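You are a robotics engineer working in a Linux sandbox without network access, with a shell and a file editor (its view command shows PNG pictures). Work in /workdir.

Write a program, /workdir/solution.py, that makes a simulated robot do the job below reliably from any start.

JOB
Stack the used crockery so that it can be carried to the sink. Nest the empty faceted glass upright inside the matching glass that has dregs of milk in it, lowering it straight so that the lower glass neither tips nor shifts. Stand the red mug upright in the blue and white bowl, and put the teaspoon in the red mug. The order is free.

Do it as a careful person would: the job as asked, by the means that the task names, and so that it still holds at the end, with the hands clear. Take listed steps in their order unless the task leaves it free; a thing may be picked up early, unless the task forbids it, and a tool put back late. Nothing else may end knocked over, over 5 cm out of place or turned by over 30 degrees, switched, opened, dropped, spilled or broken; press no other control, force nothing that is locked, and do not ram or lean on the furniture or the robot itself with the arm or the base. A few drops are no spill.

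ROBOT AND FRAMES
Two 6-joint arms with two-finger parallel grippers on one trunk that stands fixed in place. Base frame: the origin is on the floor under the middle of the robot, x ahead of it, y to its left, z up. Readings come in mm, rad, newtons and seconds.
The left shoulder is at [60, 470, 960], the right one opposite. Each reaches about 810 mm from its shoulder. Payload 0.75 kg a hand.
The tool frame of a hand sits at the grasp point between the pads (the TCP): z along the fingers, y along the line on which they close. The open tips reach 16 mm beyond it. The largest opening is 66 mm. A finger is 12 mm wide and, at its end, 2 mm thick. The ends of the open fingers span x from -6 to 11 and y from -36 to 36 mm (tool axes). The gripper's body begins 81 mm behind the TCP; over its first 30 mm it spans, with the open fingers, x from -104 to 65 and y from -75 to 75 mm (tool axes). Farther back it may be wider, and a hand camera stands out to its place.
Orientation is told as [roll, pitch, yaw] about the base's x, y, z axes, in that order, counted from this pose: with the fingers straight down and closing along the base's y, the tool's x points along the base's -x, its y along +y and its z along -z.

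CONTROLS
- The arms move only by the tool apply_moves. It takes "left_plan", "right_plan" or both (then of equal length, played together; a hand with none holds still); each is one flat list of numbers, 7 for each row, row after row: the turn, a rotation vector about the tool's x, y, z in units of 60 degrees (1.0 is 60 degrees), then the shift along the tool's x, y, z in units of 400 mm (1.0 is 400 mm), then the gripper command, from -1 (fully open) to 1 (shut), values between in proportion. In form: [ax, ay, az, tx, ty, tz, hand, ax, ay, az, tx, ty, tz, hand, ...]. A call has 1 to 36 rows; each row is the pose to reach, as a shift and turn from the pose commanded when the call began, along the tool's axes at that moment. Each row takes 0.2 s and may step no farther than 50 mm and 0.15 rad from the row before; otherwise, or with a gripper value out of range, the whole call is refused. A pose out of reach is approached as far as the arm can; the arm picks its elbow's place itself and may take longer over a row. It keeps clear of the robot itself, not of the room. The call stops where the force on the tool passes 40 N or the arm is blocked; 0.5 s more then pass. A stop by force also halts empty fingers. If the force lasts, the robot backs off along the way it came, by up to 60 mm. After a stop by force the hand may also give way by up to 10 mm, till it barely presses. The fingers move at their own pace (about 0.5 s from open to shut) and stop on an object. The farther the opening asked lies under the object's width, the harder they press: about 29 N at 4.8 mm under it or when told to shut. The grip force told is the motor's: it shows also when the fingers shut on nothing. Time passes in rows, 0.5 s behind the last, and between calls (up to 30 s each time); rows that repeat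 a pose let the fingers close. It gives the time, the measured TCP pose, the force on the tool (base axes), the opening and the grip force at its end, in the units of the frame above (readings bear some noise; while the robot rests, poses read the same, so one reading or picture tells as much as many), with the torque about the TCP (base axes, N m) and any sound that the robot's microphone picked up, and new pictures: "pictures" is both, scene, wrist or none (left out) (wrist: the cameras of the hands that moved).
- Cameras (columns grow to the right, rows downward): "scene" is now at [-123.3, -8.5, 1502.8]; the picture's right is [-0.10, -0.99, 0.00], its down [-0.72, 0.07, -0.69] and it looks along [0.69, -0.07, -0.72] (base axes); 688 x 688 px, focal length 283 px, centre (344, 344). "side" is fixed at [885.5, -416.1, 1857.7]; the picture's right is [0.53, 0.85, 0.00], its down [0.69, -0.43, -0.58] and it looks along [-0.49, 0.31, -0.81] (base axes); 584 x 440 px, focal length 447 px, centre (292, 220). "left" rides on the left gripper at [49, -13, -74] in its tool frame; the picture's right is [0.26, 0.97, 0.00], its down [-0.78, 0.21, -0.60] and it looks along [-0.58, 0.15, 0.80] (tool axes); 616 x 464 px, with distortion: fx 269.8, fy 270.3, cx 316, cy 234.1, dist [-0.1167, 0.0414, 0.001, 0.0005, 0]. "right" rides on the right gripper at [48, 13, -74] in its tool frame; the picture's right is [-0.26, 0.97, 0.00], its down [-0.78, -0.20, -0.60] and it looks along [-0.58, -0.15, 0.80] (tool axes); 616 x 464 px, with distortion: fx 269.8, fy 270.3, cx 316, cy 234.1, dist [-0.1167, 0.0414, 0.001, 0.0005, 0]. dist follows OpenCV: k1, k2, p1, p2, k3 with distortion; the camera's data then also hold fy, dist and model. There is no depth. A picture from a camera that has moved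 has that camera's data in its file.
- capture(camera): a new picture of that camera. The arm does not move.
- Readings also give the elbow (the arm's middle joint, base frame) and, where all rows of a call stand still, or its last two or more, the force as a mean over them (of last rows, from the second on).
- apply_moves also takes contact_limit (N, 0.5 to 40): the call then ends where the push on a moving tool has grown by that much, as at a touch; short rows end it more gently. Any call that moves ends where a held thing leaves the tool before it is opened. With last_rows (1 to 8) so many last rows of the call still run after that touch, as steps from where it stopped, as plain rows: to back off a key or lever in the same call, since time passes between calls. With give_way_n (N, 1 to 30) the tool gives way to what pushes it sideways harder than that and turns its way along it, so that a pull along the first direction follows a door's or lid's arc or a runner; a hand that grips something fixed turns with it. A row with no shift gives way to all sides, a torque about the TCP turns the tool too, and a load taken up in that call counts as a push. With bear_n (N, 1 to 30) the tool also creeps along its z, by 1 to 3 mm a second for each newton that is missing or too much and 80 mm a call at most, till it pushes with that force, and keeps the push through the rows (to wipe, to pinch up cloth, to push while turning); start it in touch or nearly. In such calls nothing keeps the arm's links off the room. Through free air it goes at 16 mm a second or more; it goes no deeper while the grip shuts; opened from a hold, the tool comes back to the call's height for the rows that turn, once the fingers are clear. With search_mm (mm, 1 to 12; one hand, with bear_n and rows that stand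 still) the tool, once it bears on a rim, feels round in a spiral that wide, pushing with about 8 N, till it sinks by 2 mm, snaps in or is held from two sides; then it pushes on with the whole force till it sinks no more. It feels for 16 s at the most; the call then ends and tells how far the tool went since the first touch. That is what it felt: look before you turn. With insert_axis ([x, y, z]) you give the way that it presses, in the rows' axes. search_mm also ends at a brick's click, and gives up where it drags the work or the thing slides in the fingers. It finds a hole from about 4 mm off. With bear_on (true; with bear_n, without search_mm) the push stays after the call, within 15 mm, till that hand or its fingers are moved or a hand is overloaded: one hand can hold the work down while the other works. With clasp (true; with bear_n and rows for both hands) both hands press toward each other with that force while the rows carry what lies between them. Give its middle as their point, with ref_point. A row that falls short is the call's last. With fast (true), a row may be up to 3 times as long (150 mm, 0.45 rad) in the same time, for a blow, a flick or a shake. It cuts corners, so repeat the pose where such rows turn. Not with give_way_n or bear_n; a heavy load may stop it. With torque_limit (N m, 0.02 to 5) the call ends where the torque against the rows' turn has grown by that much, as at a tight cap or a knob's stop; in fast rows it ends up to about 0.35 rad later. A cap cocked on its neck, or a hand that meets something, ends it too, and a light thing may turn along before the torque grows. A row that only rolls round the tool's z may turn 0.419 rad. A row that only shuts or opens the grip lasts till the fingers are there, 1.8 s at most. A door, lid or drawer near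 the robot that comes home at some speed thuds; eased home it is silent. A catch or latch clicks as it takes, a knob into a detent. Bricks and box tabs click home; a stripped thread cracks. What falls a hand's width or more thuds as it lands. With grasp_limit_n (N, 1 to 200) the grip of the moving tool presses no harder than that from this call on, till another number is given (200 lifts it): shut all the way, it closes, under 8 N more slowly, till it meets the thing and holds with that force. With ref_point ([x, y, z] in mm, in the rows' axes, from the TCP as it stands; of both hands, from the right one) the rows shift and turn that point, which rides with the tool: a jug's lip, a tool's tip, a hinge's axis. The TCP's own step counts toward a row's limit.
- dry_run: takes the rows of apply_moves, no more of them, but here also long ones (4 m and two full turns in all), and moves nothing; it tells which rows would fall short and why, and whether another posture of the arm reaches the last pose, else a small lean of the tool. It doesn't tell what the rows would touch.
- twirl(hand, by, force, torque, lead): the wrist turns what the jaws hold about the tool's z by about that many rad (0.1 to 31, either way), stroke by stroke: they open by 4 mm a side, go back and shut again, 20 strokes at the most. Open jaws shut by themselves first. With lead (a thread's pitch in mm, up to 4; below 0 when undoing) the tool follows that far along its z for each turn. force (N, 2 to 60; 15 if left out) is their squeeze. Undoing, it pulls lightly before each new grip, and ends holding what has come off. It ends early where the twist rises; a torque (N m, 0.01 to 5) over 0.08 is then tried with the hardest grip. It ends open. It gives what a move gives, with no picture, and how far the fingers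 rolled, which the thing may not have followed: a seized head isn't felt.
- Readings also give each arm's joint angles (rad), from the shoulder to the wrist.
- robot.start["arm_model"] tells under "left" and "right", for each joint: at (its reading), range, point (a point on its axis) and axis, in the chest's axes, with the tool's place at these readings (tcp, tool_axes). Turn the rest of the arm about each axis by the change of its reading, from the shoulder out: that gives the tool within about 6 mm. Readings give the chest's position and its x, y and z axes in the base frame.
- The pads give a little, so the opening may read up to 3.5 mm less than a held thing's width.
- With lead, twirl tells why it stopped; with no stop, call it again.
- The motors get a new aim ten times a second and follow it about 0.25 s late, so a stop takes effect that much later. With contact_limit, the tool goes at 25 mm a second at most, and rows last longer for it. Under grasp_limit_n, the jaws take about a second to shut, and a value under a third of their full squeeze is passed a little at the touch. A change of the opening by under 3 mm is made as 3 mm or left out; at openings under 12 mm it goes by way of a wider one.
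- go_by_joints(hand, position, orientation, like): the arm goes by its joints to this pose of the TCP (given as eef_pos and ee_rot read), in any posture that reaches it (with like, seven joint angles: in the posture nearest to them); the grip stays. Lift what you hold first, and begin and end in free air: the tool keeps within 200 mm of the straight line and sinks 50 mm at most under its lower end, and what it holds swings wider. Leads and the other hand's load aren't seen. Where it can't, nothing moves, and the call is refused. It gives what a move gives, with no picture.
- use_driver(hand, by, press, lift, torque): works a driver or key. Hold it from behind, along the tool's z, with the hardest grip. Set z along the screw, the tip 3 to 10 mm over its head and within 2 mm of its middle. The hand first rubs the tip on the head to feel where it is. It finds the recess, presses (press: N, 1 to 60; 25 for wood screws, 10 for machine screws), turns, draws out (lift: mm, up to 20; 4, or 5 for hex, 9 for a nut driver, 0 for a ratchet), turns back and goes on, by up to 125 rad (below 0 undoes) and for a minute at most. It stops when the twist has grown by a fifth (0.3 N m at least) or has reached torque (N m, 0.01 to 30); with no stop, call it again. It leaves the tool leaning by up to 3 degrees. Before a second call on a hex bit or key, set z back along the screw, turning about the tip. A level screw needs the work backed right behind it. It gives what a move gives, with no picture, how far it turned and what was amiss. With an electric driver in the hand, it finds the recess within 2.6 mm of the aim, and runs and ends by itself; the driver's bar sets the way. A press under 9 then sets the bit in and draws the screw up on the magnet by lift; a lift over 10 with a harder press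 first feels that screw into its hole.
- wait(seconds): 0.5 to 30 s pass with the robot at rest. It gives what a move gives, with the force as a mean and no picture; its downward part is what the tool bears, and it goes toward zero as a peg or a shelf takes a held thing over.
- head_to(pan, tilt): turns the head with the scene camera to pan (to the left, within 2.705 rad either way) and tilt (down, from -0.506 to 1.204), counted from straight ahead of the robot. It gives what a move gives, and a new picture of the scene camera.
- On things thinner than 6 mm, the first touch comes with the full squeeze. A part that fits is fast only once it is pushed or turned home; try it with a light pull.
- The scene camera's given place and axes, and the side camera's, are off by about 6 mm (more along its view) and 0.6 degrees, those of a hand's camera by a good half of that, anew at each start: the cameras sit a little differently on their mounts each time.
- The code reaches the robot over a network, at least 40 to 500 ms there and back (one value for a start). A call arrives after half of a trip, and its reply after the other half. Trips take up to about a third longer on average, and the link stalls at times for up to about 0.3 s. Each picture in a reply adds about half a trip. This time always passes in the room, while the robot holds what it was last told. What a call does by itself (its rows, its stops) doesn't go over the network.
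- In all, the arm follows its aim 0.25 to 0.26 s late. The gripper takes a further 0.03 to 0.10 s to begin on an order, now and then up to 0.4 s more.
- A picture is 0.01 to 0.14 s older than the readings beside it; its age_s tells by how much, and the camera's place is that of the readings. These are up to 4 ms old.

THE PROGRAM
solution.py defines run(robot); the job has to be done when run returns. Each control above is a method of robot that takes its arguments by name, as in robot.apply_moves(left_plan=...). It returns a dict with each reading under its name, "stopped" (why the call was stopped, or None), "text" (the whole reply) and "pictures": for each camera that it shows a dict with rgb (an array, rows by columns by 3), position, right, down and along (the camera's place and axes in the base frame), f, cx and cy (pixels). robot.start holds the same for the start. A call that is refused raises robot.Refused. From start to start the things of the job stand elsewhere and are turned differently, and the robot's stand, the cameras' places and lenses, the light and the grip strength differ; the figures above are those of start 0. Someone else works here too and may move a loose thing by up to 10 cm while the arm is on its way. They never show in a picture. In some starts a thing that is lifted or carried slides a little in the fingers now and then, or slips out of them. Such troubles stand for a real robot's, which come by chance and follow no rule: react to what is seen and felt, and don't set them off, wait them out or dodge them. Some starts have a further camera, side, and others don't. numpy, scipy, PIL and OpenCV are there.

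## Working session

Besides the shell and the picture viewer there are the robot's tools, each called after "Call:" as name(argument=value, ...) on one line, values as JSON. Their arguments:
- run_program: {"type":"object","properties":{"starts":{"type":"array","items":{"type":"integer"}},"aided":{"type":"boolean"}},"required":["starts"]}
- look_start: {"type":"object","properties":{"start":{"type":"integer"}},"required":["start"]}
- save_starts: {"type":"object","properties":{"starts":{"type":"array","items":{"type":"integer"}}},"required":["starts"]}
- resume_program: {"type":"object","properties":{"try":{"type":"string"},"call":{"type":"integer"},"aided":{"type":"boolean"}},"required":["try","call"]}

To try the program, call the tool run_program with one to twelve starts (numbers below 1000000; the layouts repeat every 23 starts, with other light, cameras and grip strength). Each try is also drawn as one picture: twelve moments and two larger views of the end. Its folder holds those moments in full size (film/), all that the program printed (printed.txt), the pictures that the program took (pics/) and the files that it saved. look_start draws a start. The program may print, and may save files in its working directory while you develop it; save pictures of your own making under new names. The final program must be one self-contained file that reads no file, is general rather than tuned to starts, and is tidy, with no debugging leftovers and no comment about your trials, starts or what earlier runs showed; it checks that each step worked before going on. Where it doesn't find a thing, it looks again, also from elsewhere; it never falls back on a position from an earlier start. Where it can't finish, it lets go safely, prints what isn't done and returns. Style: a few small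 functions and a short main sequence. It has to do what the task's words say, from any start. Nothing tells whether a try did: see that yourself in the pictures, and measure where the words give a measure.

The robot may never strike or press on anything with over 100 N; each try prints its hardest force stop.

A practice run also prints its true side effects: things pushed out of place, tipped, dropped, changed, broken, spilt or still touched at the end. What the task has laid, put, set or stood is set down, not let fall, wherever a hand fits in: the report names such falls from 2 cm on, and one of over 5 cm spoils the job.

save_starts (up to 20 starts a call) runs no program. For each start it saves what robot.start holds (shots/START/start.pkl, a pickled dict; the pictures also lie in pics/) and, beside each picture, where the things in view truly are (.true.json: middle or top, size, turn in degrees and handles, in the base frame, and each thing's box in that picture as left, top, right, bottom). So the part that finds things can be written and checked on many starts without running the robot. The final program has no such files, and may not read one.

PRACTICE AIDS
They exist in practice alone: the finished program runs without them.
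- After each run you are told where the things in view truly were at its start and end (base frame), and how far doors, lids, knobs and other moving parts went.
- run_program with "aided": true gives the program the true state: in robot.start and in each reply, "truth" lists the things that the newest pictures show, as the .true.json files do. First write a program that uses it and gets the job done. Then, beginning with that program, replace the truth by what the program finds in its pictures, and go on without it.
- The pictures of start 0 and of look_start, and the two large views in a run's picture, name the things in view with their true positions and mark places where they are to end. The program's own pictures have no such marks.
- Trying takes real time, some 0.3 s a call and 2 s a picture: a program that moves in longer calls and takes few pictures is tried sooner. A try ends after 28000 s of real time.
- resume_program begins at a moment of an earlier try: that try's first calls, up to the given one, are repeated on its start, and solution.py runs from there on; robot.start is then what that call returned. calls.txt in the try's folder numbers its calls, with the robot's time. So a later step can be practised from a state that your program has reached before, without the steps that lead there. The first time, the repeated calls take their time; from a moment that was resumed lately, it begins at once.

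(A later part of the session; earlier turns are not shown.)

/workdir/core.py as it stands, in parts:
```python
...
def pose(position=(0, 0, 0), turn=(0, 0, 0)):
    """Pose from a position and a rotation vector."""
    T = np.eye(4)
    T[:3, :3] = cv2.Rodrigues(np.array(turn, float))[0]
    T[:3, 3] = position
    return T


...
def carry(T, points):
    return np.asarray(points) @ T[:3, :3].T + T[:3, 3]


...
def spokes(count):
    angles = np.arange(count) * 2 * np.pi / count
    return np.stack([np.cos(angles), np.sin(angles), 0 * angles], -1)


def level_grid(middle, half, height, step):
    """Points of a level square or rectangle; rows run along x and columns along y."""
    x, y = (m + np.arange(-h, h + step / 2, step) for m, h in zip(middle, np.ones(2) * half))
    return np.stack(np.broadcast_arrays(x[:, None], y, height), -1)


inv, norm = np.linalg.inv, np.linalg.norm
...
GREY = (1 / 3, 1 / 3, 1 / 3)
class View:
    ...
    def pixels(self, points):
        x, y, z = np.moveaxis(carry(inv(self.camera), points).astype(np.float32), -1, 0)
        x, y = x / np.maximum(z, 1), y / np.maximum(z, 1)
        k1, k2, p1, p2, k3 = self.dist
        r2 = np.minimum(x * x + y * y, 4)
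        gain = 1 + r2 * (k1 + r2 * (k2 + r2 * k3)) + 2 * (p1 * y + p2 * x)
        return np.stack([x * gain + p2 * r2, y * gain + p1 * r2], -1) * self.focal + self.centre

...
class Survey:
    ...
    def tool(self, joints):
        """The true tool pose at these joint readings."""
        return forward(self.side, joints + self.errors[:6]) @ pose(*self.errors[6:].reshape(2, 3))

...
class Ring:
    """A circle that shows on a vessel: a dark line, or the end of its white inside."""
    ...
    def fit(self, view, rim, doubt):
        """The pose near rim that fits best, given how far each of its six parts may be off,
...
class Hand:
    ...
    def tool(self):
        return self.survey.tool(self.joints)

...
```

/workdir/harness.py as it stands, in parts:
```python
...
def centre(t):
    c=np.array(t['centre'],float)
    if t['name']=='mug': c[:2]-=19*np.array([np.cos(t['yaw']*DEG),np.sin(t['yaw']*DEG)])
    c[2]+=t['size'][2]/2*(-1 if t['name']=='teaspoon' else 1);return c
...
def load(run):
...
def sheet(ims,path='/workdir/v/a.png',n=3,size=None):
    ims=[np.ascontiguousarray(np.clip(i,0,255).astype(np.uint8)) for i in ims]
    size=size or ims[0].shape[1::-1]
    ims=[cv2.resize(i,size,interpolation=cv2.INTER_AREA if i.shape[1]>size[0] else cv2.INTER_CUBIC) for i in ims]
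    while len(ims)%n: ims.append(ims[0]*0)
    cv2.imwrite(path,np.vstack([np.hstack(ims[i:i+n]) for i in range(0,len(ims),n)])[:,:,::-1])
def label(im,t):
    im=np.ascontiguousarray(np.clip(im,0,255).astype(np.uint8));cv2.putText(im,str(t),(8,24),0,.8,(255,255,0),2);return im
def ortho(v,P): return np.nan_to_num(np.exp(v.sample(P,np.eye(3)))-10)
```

View /workdir/v/a.png

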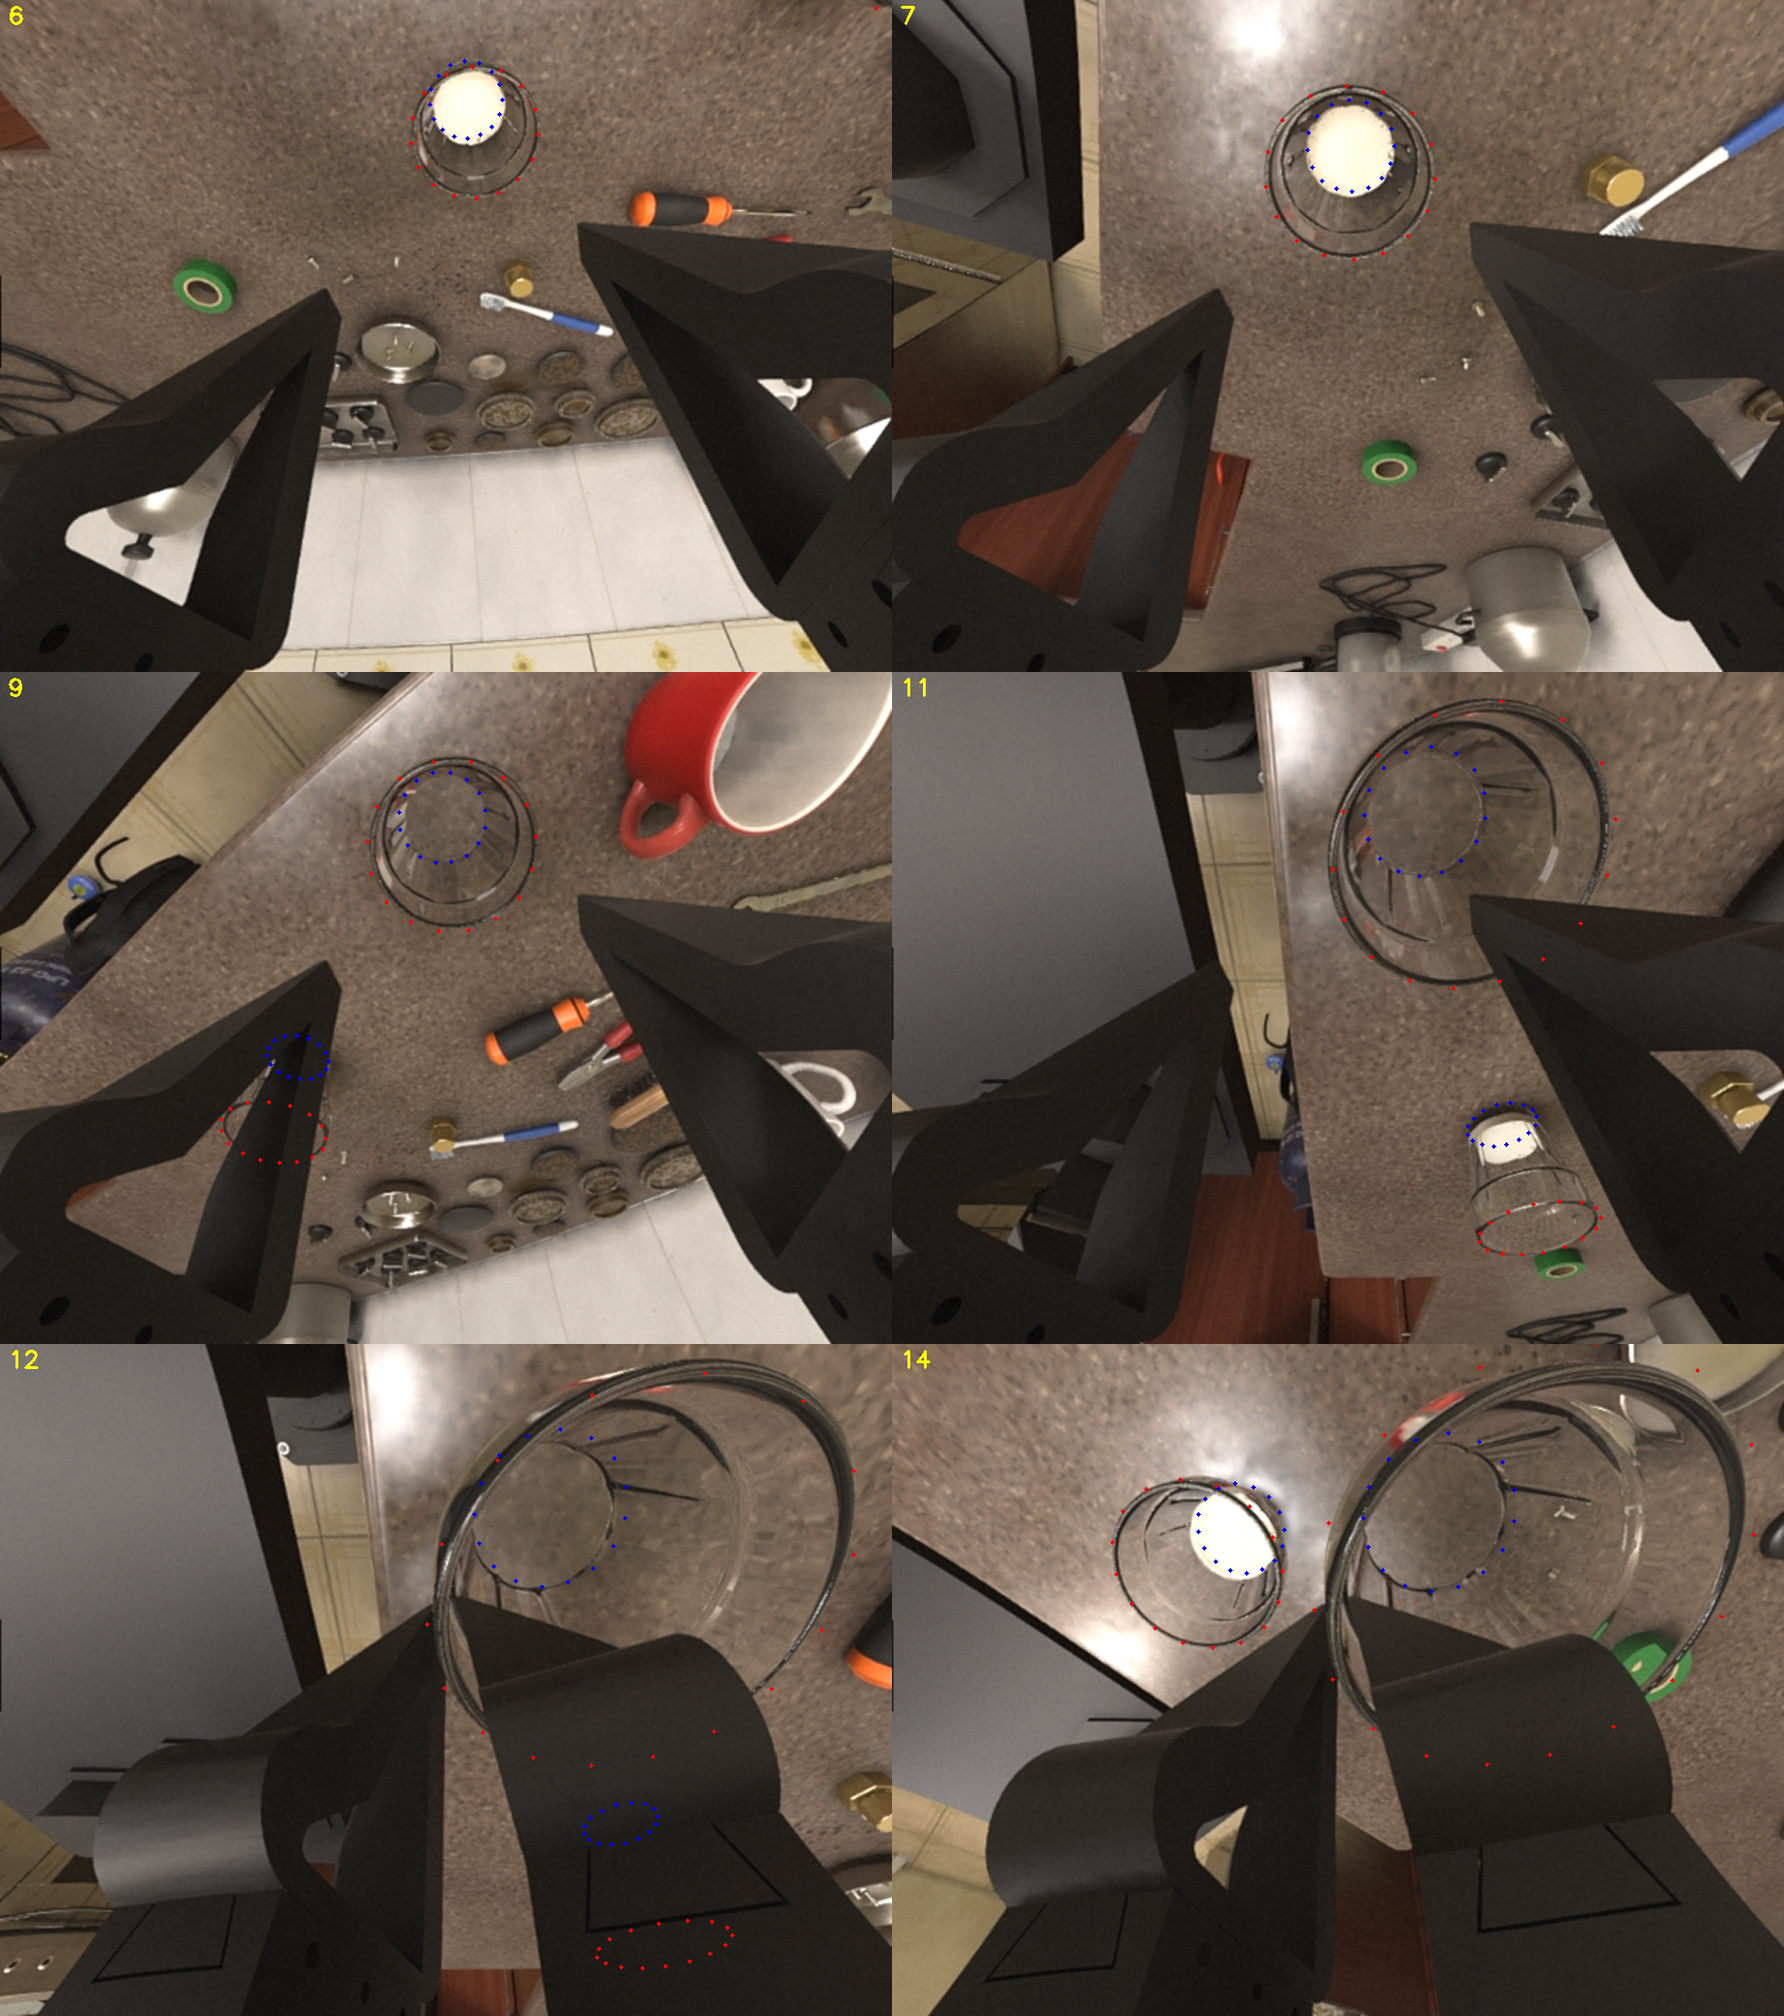

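```bash
cd /workdir && cat > t16.py <<'E'
from harness import *
from core import *
V=load('009')
ims=[]
r=np.arange(30,50,0.1)
for k,w in ((6,1),(7,1),(8,0),(9,0),(10,0),(11,0),(14,1)):
    v=V[k]
    ts=sorted([t for t in v.truth if t['name']=='faceted glass'],key=lambda t:norm(centre(t)[:2]-((348,-135),(443,-378))[w]))
    c=centre(ts[0])
    best=None
    for R in (39,39.5,40,40.5,41,41.5):
        ring=Ring(R,GREY,0.2,line=True)
        T,a=ring.fit(v,pose(c),np.array([5,5,1e-3,1e-3,1e-3,1e-3]))
        print(k,R,round(a,2),T[:3,3]-c,end=' | ')
        if best is None or a>best[0]: best=(a,T)
    print()
    P=carry(best[1],spokes(360)[None]*r[:,None,None])
    im=ortho(v,P)*1.5
    im[(np.arange(len(r))%20==0)[:,None]&(np.arange(360)<8)[None]]=(255,0,0)
    ims.append(label(im,k))
sheet(ims,n=3,size=(600,300))
E
python t16.py
```

```text
6 39 0.61 [ 0.4  1.3 -0. ] | 6 39.5 0.54 [-0.5  1.   0. ] | 6 40 0.84 [-1.9  0.5  0. ] | 6 40.5 0.9 [-1.9  0.6  0. ] | 6 41 0.84 [-1.9  0.7 -0. ] | 6 41.5 0.66 [-1.6 -0.1 -0. ] | 
7 39 0.88 [-0.4 -0.6 -0. ] | 7 39.5 0.82 [-0.5 -0.2 -0. ] | 7 40 0.68 [-1.1  0.9 -0. ] | 7 40.5 0.62 [-1.5  1.2 -0. ] | 7 41 0.53 [-1.2  1.6 -0. ] | 7 41.5 0.4 [ 0.3  2.  -0. ] | 
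8 39 0.58 [-0.5  0.6  0. ] | 8 39.5 0.68 [-1.7 -0.4  0. ] | 8 40 0.87 [-1.9 -0.9  0. ] | 8 40.5 0.87 [-1.8 -0.9 -0. ] | 8 41 0.82 [-1.7 -0.9 -0. ] | 8 41.5 0.6 [-0.7 -1.6 -0. ] | 
9 39 0.86 [0.1 1.4 0. ] | 9 39.5 0.73 [-0.4  1.6 -0. ] | 9 40 0.81 [-1.5  1.9 -0. ] | 9 40.5 0.72 [-1.9  2.1 -0. ] | 9 41 0.58 [-2.5  1.7 -0. ] | 9 41.5 0.34 [ 1.6 -1.1  0. ] | 
10 39 0.81 [-0.5  1.1  0. ] | 10 39.5 0.72 [-0.6  1.4 -0. ] | 10 40 0.62 [-0.1  1.3 -0. ] | 10 40.5 0.44 [ 1.1 -0.1 -0. ] | 10 41 0.42 [ 1.7 -0.6 -0. ] | 10 41.5 0.34 [ 1.5 -1.4 -0. ] | 
11 39 0.68 [-0.9 -0.3  0. ] | 11 39.5 0.75 [-1.1  0.1 -0. ] | 11 40 0.59 [-1.1  0.3 -0. ] | 11 40.5 0.4 [ 0.4 -0.4 -0. ] | 11 41 0.35 [ 1.  -1.5 -0. ] | 11 41.5 0.35 [ 1.6 -2.  -0. ] | 
14 39 0.71 [-1.9  0.3  0. ] | 14 39.5 0.61 [-1.4  0.  -0. ] | 14 40 0.84 [-0.1 -0.4  0. ] | 14 40.5 0.92 [ 0.  -0.6  0. ] | 14 41 0.81 [-0.  -0.8 -0. ] | 14 41.5 0.72 [-0.4 -1.8 -0. ] | 
```

View /workdir/v/a.png

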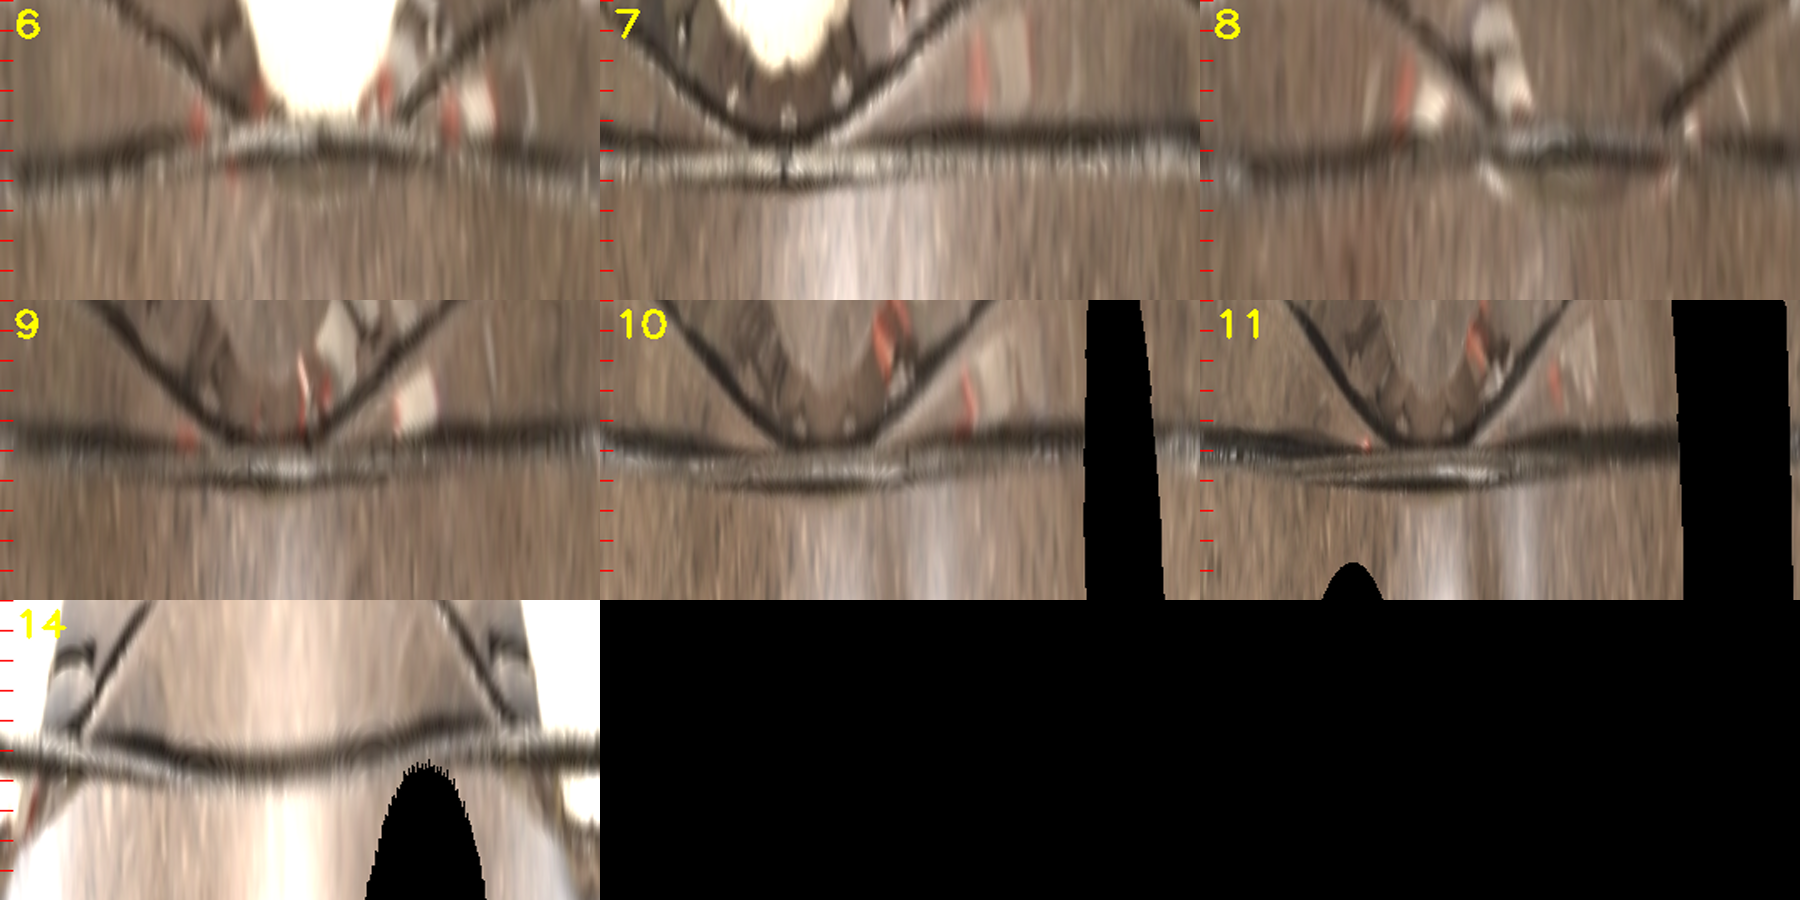

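```bash
cd /workdir && cat > t17.py <<'E'
from harness import *
from core import *
V=load('009')
ims=[]
corners = np.array([(-11.9, 36.5, -12.4), (-1.5, 33.2, 16), (8.8, 33.2, 16), (9, 34.5, 16),(12.2, 46.6, -5.2)])
for k in (1,2,4,5):
    v=V[k];im=np.clip(v.rgb*1.6,0,255).astype(np.uint8)
    s=3
    im=cv2.resize(im,None,fx=s,fy=s,interpolation=cv2.INTER_CUBIC)
    for side in (1,-1):
        P=np.concatenate([np.linspace(a,b,6) for a,b in zip(corners,corners[1:])])*(1,side,1)
        for u in v.pixels(carry(v.tool,P)): cv2.circle(im,tuple(((u+.5)*s).astype(int)),2,(0,255,0),-1)
    ims.append(label(im[120*s:300*s,120*s:500*s],k))
sheet(ims,n=2)
E
python t17.py; python - <<'E'
import pickle,numpy as np
for f in ('007','008'):
    D=pickle.load(open(f'/workdir/v/{f}_start2.pkl','rb'))
    print(type(D),len(D)); 
    d=D[0] if isinstance(D,list) else D
    print(type(d), d.keys() if hasattr(d,'keys') else (len(d),[type(x) for x in d]) if isinstance(d,(tuple,list)) else d.__dict__.keys())
E
```

```text
<class 'dict'> 60
<class 'dict'> dict_keys([0, 1, 2, 3, 4, 5, 6, 7, 8, 9, 10, 11, 12, 13, 14, 15, 16, 17, 18, 19, 20, 21, 22, 23, 24, 25, 26, 27, 28, 29, 30, 31, 32, 33, 34, 35, 36, 37, 38, 39, 40, 41, 42, 43, 44, 45, 46, 47, 48, 49, 50, 51, 52, 53, 54, 55, 56, 57, 58, 59])
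<class 'dict'> 41
<class 'dict'> dict_keys([0, 1, 2, 3, 4, 5, 6, 7, 8, 9, 10, 11, 12, 13, 14, 15, 16, 17, 18, 19, 20, 21, 22, 23, 24, 25, 26, 27, 28, 29, 30, 31, 32, 33, 34, 35, 36, 37, 38, 39, 40])
```

View /workdir/v/a.png

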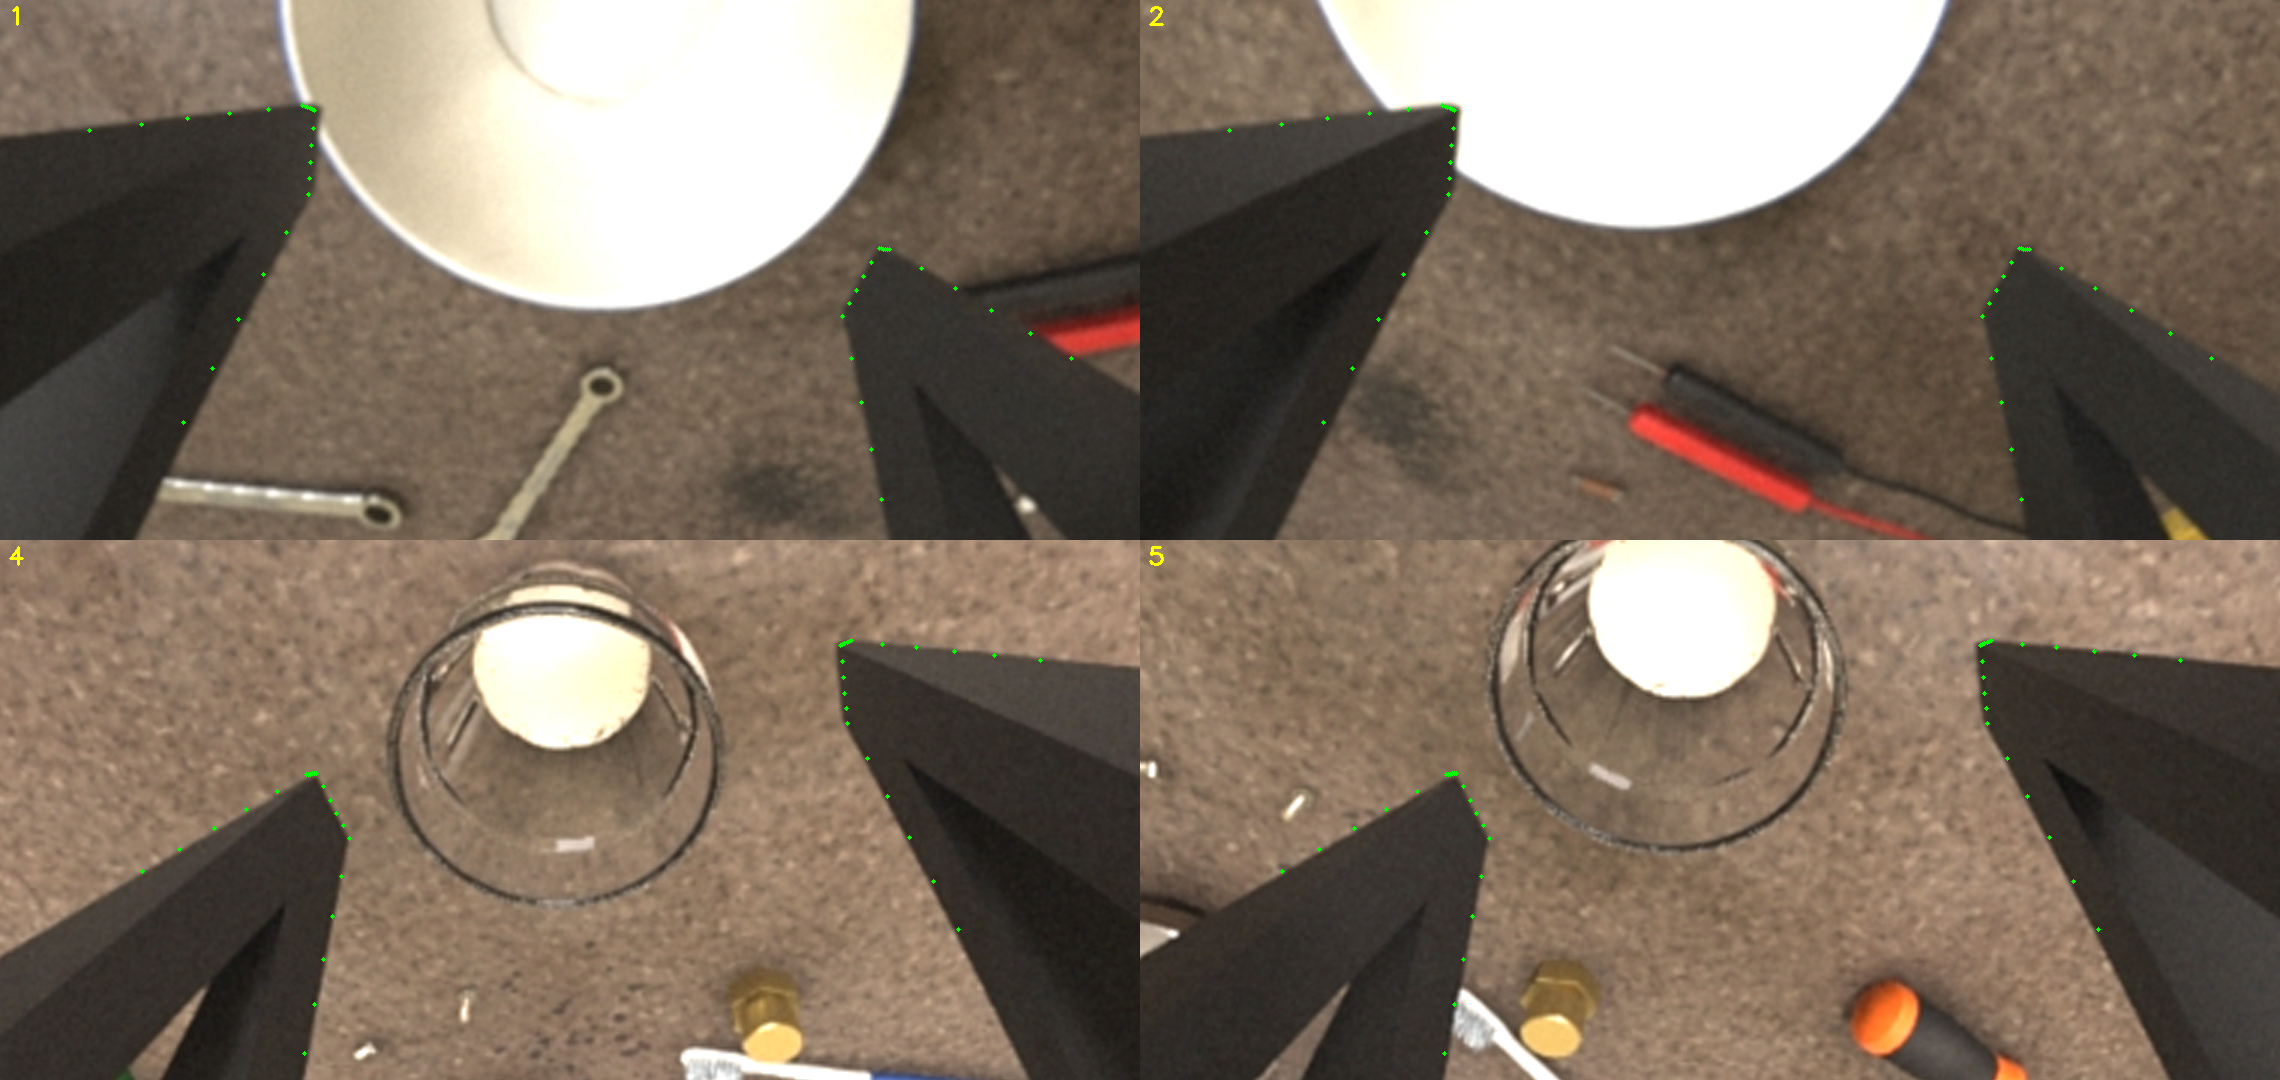

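```bash
cd /workdir && cat > t18.py <<'E'
from harness import *
from core import *
ims=[]
for f in ('007','008'):
    D=pickle.load(open(f'/workdir/v/{f}_start2.pkl','rb'))
    d=D[0]
    print(type(d), d.keys() if hasattr(d,'keys') else (len(d),[type(x) for x in d]) if isinstance(d,(tuple,list)) else d.__dict__.keys())
E
python t18.py; cat t10.py | head -50
```

```text
<class 'core.View'> dict_keys(['tone', 'focal', 'centre', 'dist', 'camera', 'reply', 'rgb', 'q', 'gap', 'tool'])
<class 'core.View'> dict_keys(['tone', 'focal', 'centre', 'dist', 'camera', 'reply', 'rgb', 'q', 'gap', 'tool'])
from harness import *
from core import *
import time
np.set_printoptions(precision=2)
def replay(run,side,say=False):
    D=pickle.load(open(f'/workdir/runs/{run}/log.pkl','rb'));S=None;V={}
    for k,d in enumerate(D['views']):
        if d['side']!=side: continue
        r=D['log'][d['i']][2];pic=r['pictures'][side]
        S=S or Survey(side,d['mount'],368)
        q=inverse(side,View(pic).camera@inv(d['read_mount']))
        v=hand_view(pic,S.tool(q),S.mount,d['gap']);v.reply=r;v.rgb=pic["rgb"];v.q=q;v.gap=d['gap'];V[k]=v
        if d['gap']>20:
            t0=time.time();S.add(v,q);n=len(S.views)-1
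            if say: print(k,S.errors[:6]/DEG,S.errors[6:9],S.errors[9:]/DEG,[(int(p[0]),len(r[0])) for p,r in S.matches.items() if p[1]==n],round(time.time()-t0,1))
    for v in V.values(): v.tool=S.tool(v.q);v.camera=v.tool@S.mount
    return V
if __name__=='__main__':
  for run in('008_start2','007_start2'):
    V={}
    for side in('right','left'): V.update(replay(run,side,True))
    pickle.dump(V,open(f'v/{run}.pkl','wb'))
```

```bash
cd /workdir && cat > t18.py <<'E'
from harness import *
from core import *
ims=[]
for f in ('007','008'):
    D=pickle.load(open(f'/workdir/v/{f}_start2.pkl','rb'))
    for k,v in sorted(D.items()):
        gl=[t for t in v.reply.get('truth',[]) if t['name']=='faceted glass' and norm(centre(t)-v.tool[:3,3])<70]
        if v.gap<7 and gl:
            print(f,k,v.gap,gl[0]['centre'],gl[0]['tilt'],v.tool[:3,2])
            ims.append(label(v.rgb*1.3,f'{f} {k}'))
V=load('009')
for k in (13,15,16,17): ims.append(label(V[k].rgb*1.3,k))
sheet(ims[:20],n=4,size=(462,348))
E
python t18.py
```

```text
007 2 3.1 [487.0, -201.0, 966.0] 1 [ 0.  0. -1.]
007 3 3.1 [488.0, -202.0, 1011.0] 1 [ 0.  0. -1.]
007 7 2.5 [488.0, -202.0, 965.0] 1 [ 0.  0. -1.]
007 8 2.5 [488.0, -202.0, 1012.0] 1 [ 0.  0. -1.]
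007 12 4.5 [489.0, -203.0, 966.0] 2 [ 0.3  0.3 -0.9]
007 13 4.5 [490.0, -205.0, 1012.0] 2 [ 0.3  0.3 -0.9]
007 17 3.6 [491.0, -205.0, 966.0] 3 [ 0.4  0.1 -0.9]
007 18 3.6 [490.0, -206.0, 1011.0] 3 [ 0.4  0.1 -0.9]
007 22 3.4 [493.0, -202.0, 967.0] 4 [ 0.4  0.1 -0.9]
007 23 3.4 [491.0, -201.0, 1013.0] 4 [ 0.4  0.1 -0.9]
007 28 4.5 [500.0, -193.0, 1006.0] 11 [ 0.4  0.5 -0.7]
007 32 3.6 [511.0, -184.0, 969.0] 9 [ 0.4  0.6 -0.7]
007 33 3.6 [510.0, -183.0, 1014.0] 8 [ 0.4  0.5 -0.7]
008 2 3.1 [486.0, -204.0, 1002.0] 1 [ 0. -0. -1.]
008 3 3.1 [487.0, -202.0, 1061.0] 1 [ 0. -0. -1.]
008 4 3.1 [525.0, -436.0, 1074.0] 1 [ 0.  0. -1.]
008 5 3.1 [439.0, -492.0, 1072.0] 1 [ 0. -0. -1.]
008 6 3.1 [435.0, -444.0, 1073.0] 1 [ 0. -0. -1.]
008 7 3.1 [435.0, -440.0, 1060.0] 3 [ 0.  0. -1.]
008 8 3.1 [434.0, -442.0, 1029.0] 3 [ 0.  0. -1.]
008 9 3.1 [436.0, -443.0, 1007.0] 4 [ 0.1  0.  -1. ]
008 10 3.4 [435.0, -442.0, 996.0] 2 [ 0.1  0.  -1. ]
008 11 3.4 [434.0, -442.0, 997.0] 2 [ 0.1  0.  -1. ]
008 12 3.4 [434.0, -442.0, 996.0] 2 [ 0.1  0.  -1. ]
008 13 3.1 [436.0, -443.0, 1003.0] 5 [ 0.1  0.  -1. ]
```

View /workdir/v/a.png

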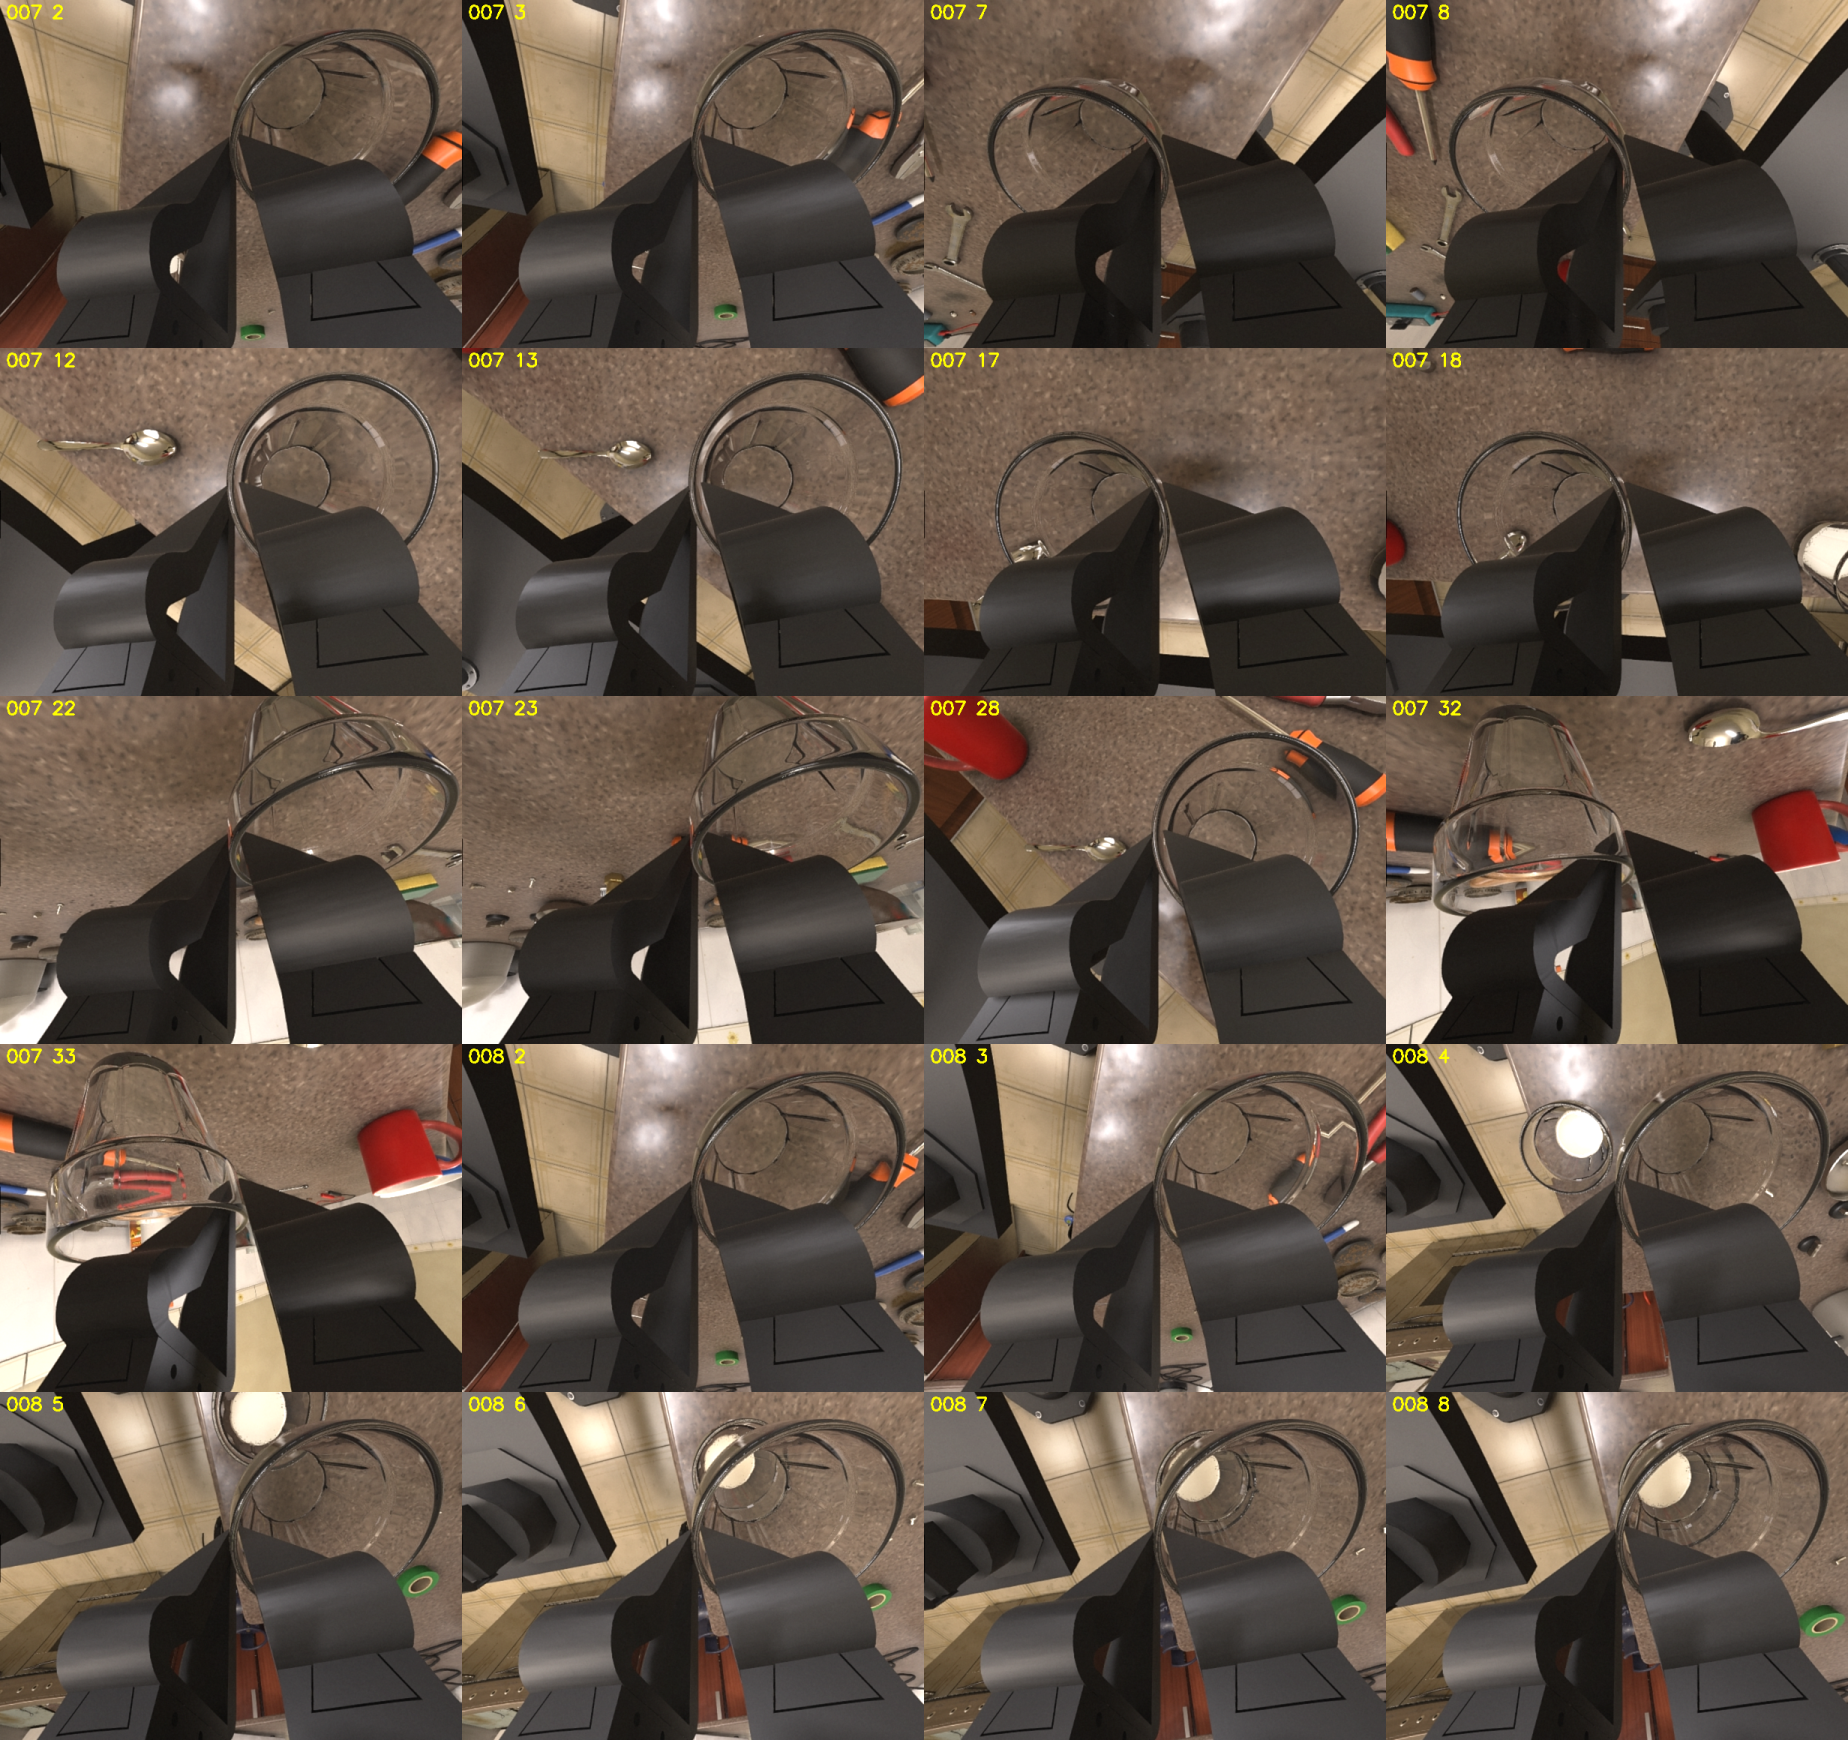

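```bash
cd /workdir && cat > t19.py <<'E'
from harness import *
from core import *
# unwrap held glass at rim and floor planes
ims=[]
for f,ks in (('007',(3,8,13,18)),('008',(3,4))):
    D=pickle.load(open(f'/workdir/v/{f}_start2.pkl','rb'))
    for k in ks:
        v=D[k]
        t=[t for t in v.reply.get('truth',[]) if t['name']=='faceted glass' and norm(centre(t)-v.tool[:3,3])<70][0]
        c=centre(t)
        T,a=Ring(40.3,GREY,0.2,line=True).fit(v,pose(c),np.array([5,5,1e-3,1e-3,1e-3,1e-3]))
        T,a=Ring(40.3,GREY,0.2,line=True).fit(v,T,np.array([5,5,1e-3,1e-3,1e-3,1e-3]))
        print(f,k,a,T[:3,3]-c,t['tilt'],(inv(v.tool)@T)[:3,3])
        for dz in (0,80):
            P=level_grid(T[:2,3],50,T[2,3]-dz,0.25)
            im=np.clip(ortho(v,P)*1.5,0,255).astype(np.uint8).copy()
            for R in ((38,43) if dz==0 else (24,30)):
                for s in spokes(24): cv2.circle(im,(int(200+s[0]*R*4),int(200+s[1]*R*4)),1,(0,255,0),-1)
            ims.append(label(im,k))
sheet(ims,n=4)
E
python t19.py
```

```text
007 3 0.6 [-5.6 -2.   0. ] 1 [ 0.5 38.6 -2.5]
007 8 0.3125 [-0.1 -3.3  0. ] 1 [  8.4 -42.5  -1.5]
007 13 0.8541666666666666 [-7.1 -0.5 -0. ] 2 [ 5.7 39.2 -3.5]
007 18 0.6136363636363636 [-5.9 -1.4  0. ] 3 [  5.6 -40.3  -4.1]
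008 3 0.5217391304347826 [-3.   1.7  0. ] 1 [ 2.1 39.1 -2.3]
008 4 0.6170212765957447 [-1.2  0.5 -0. ] 1 [ 2.2 40.  -2.4]
```

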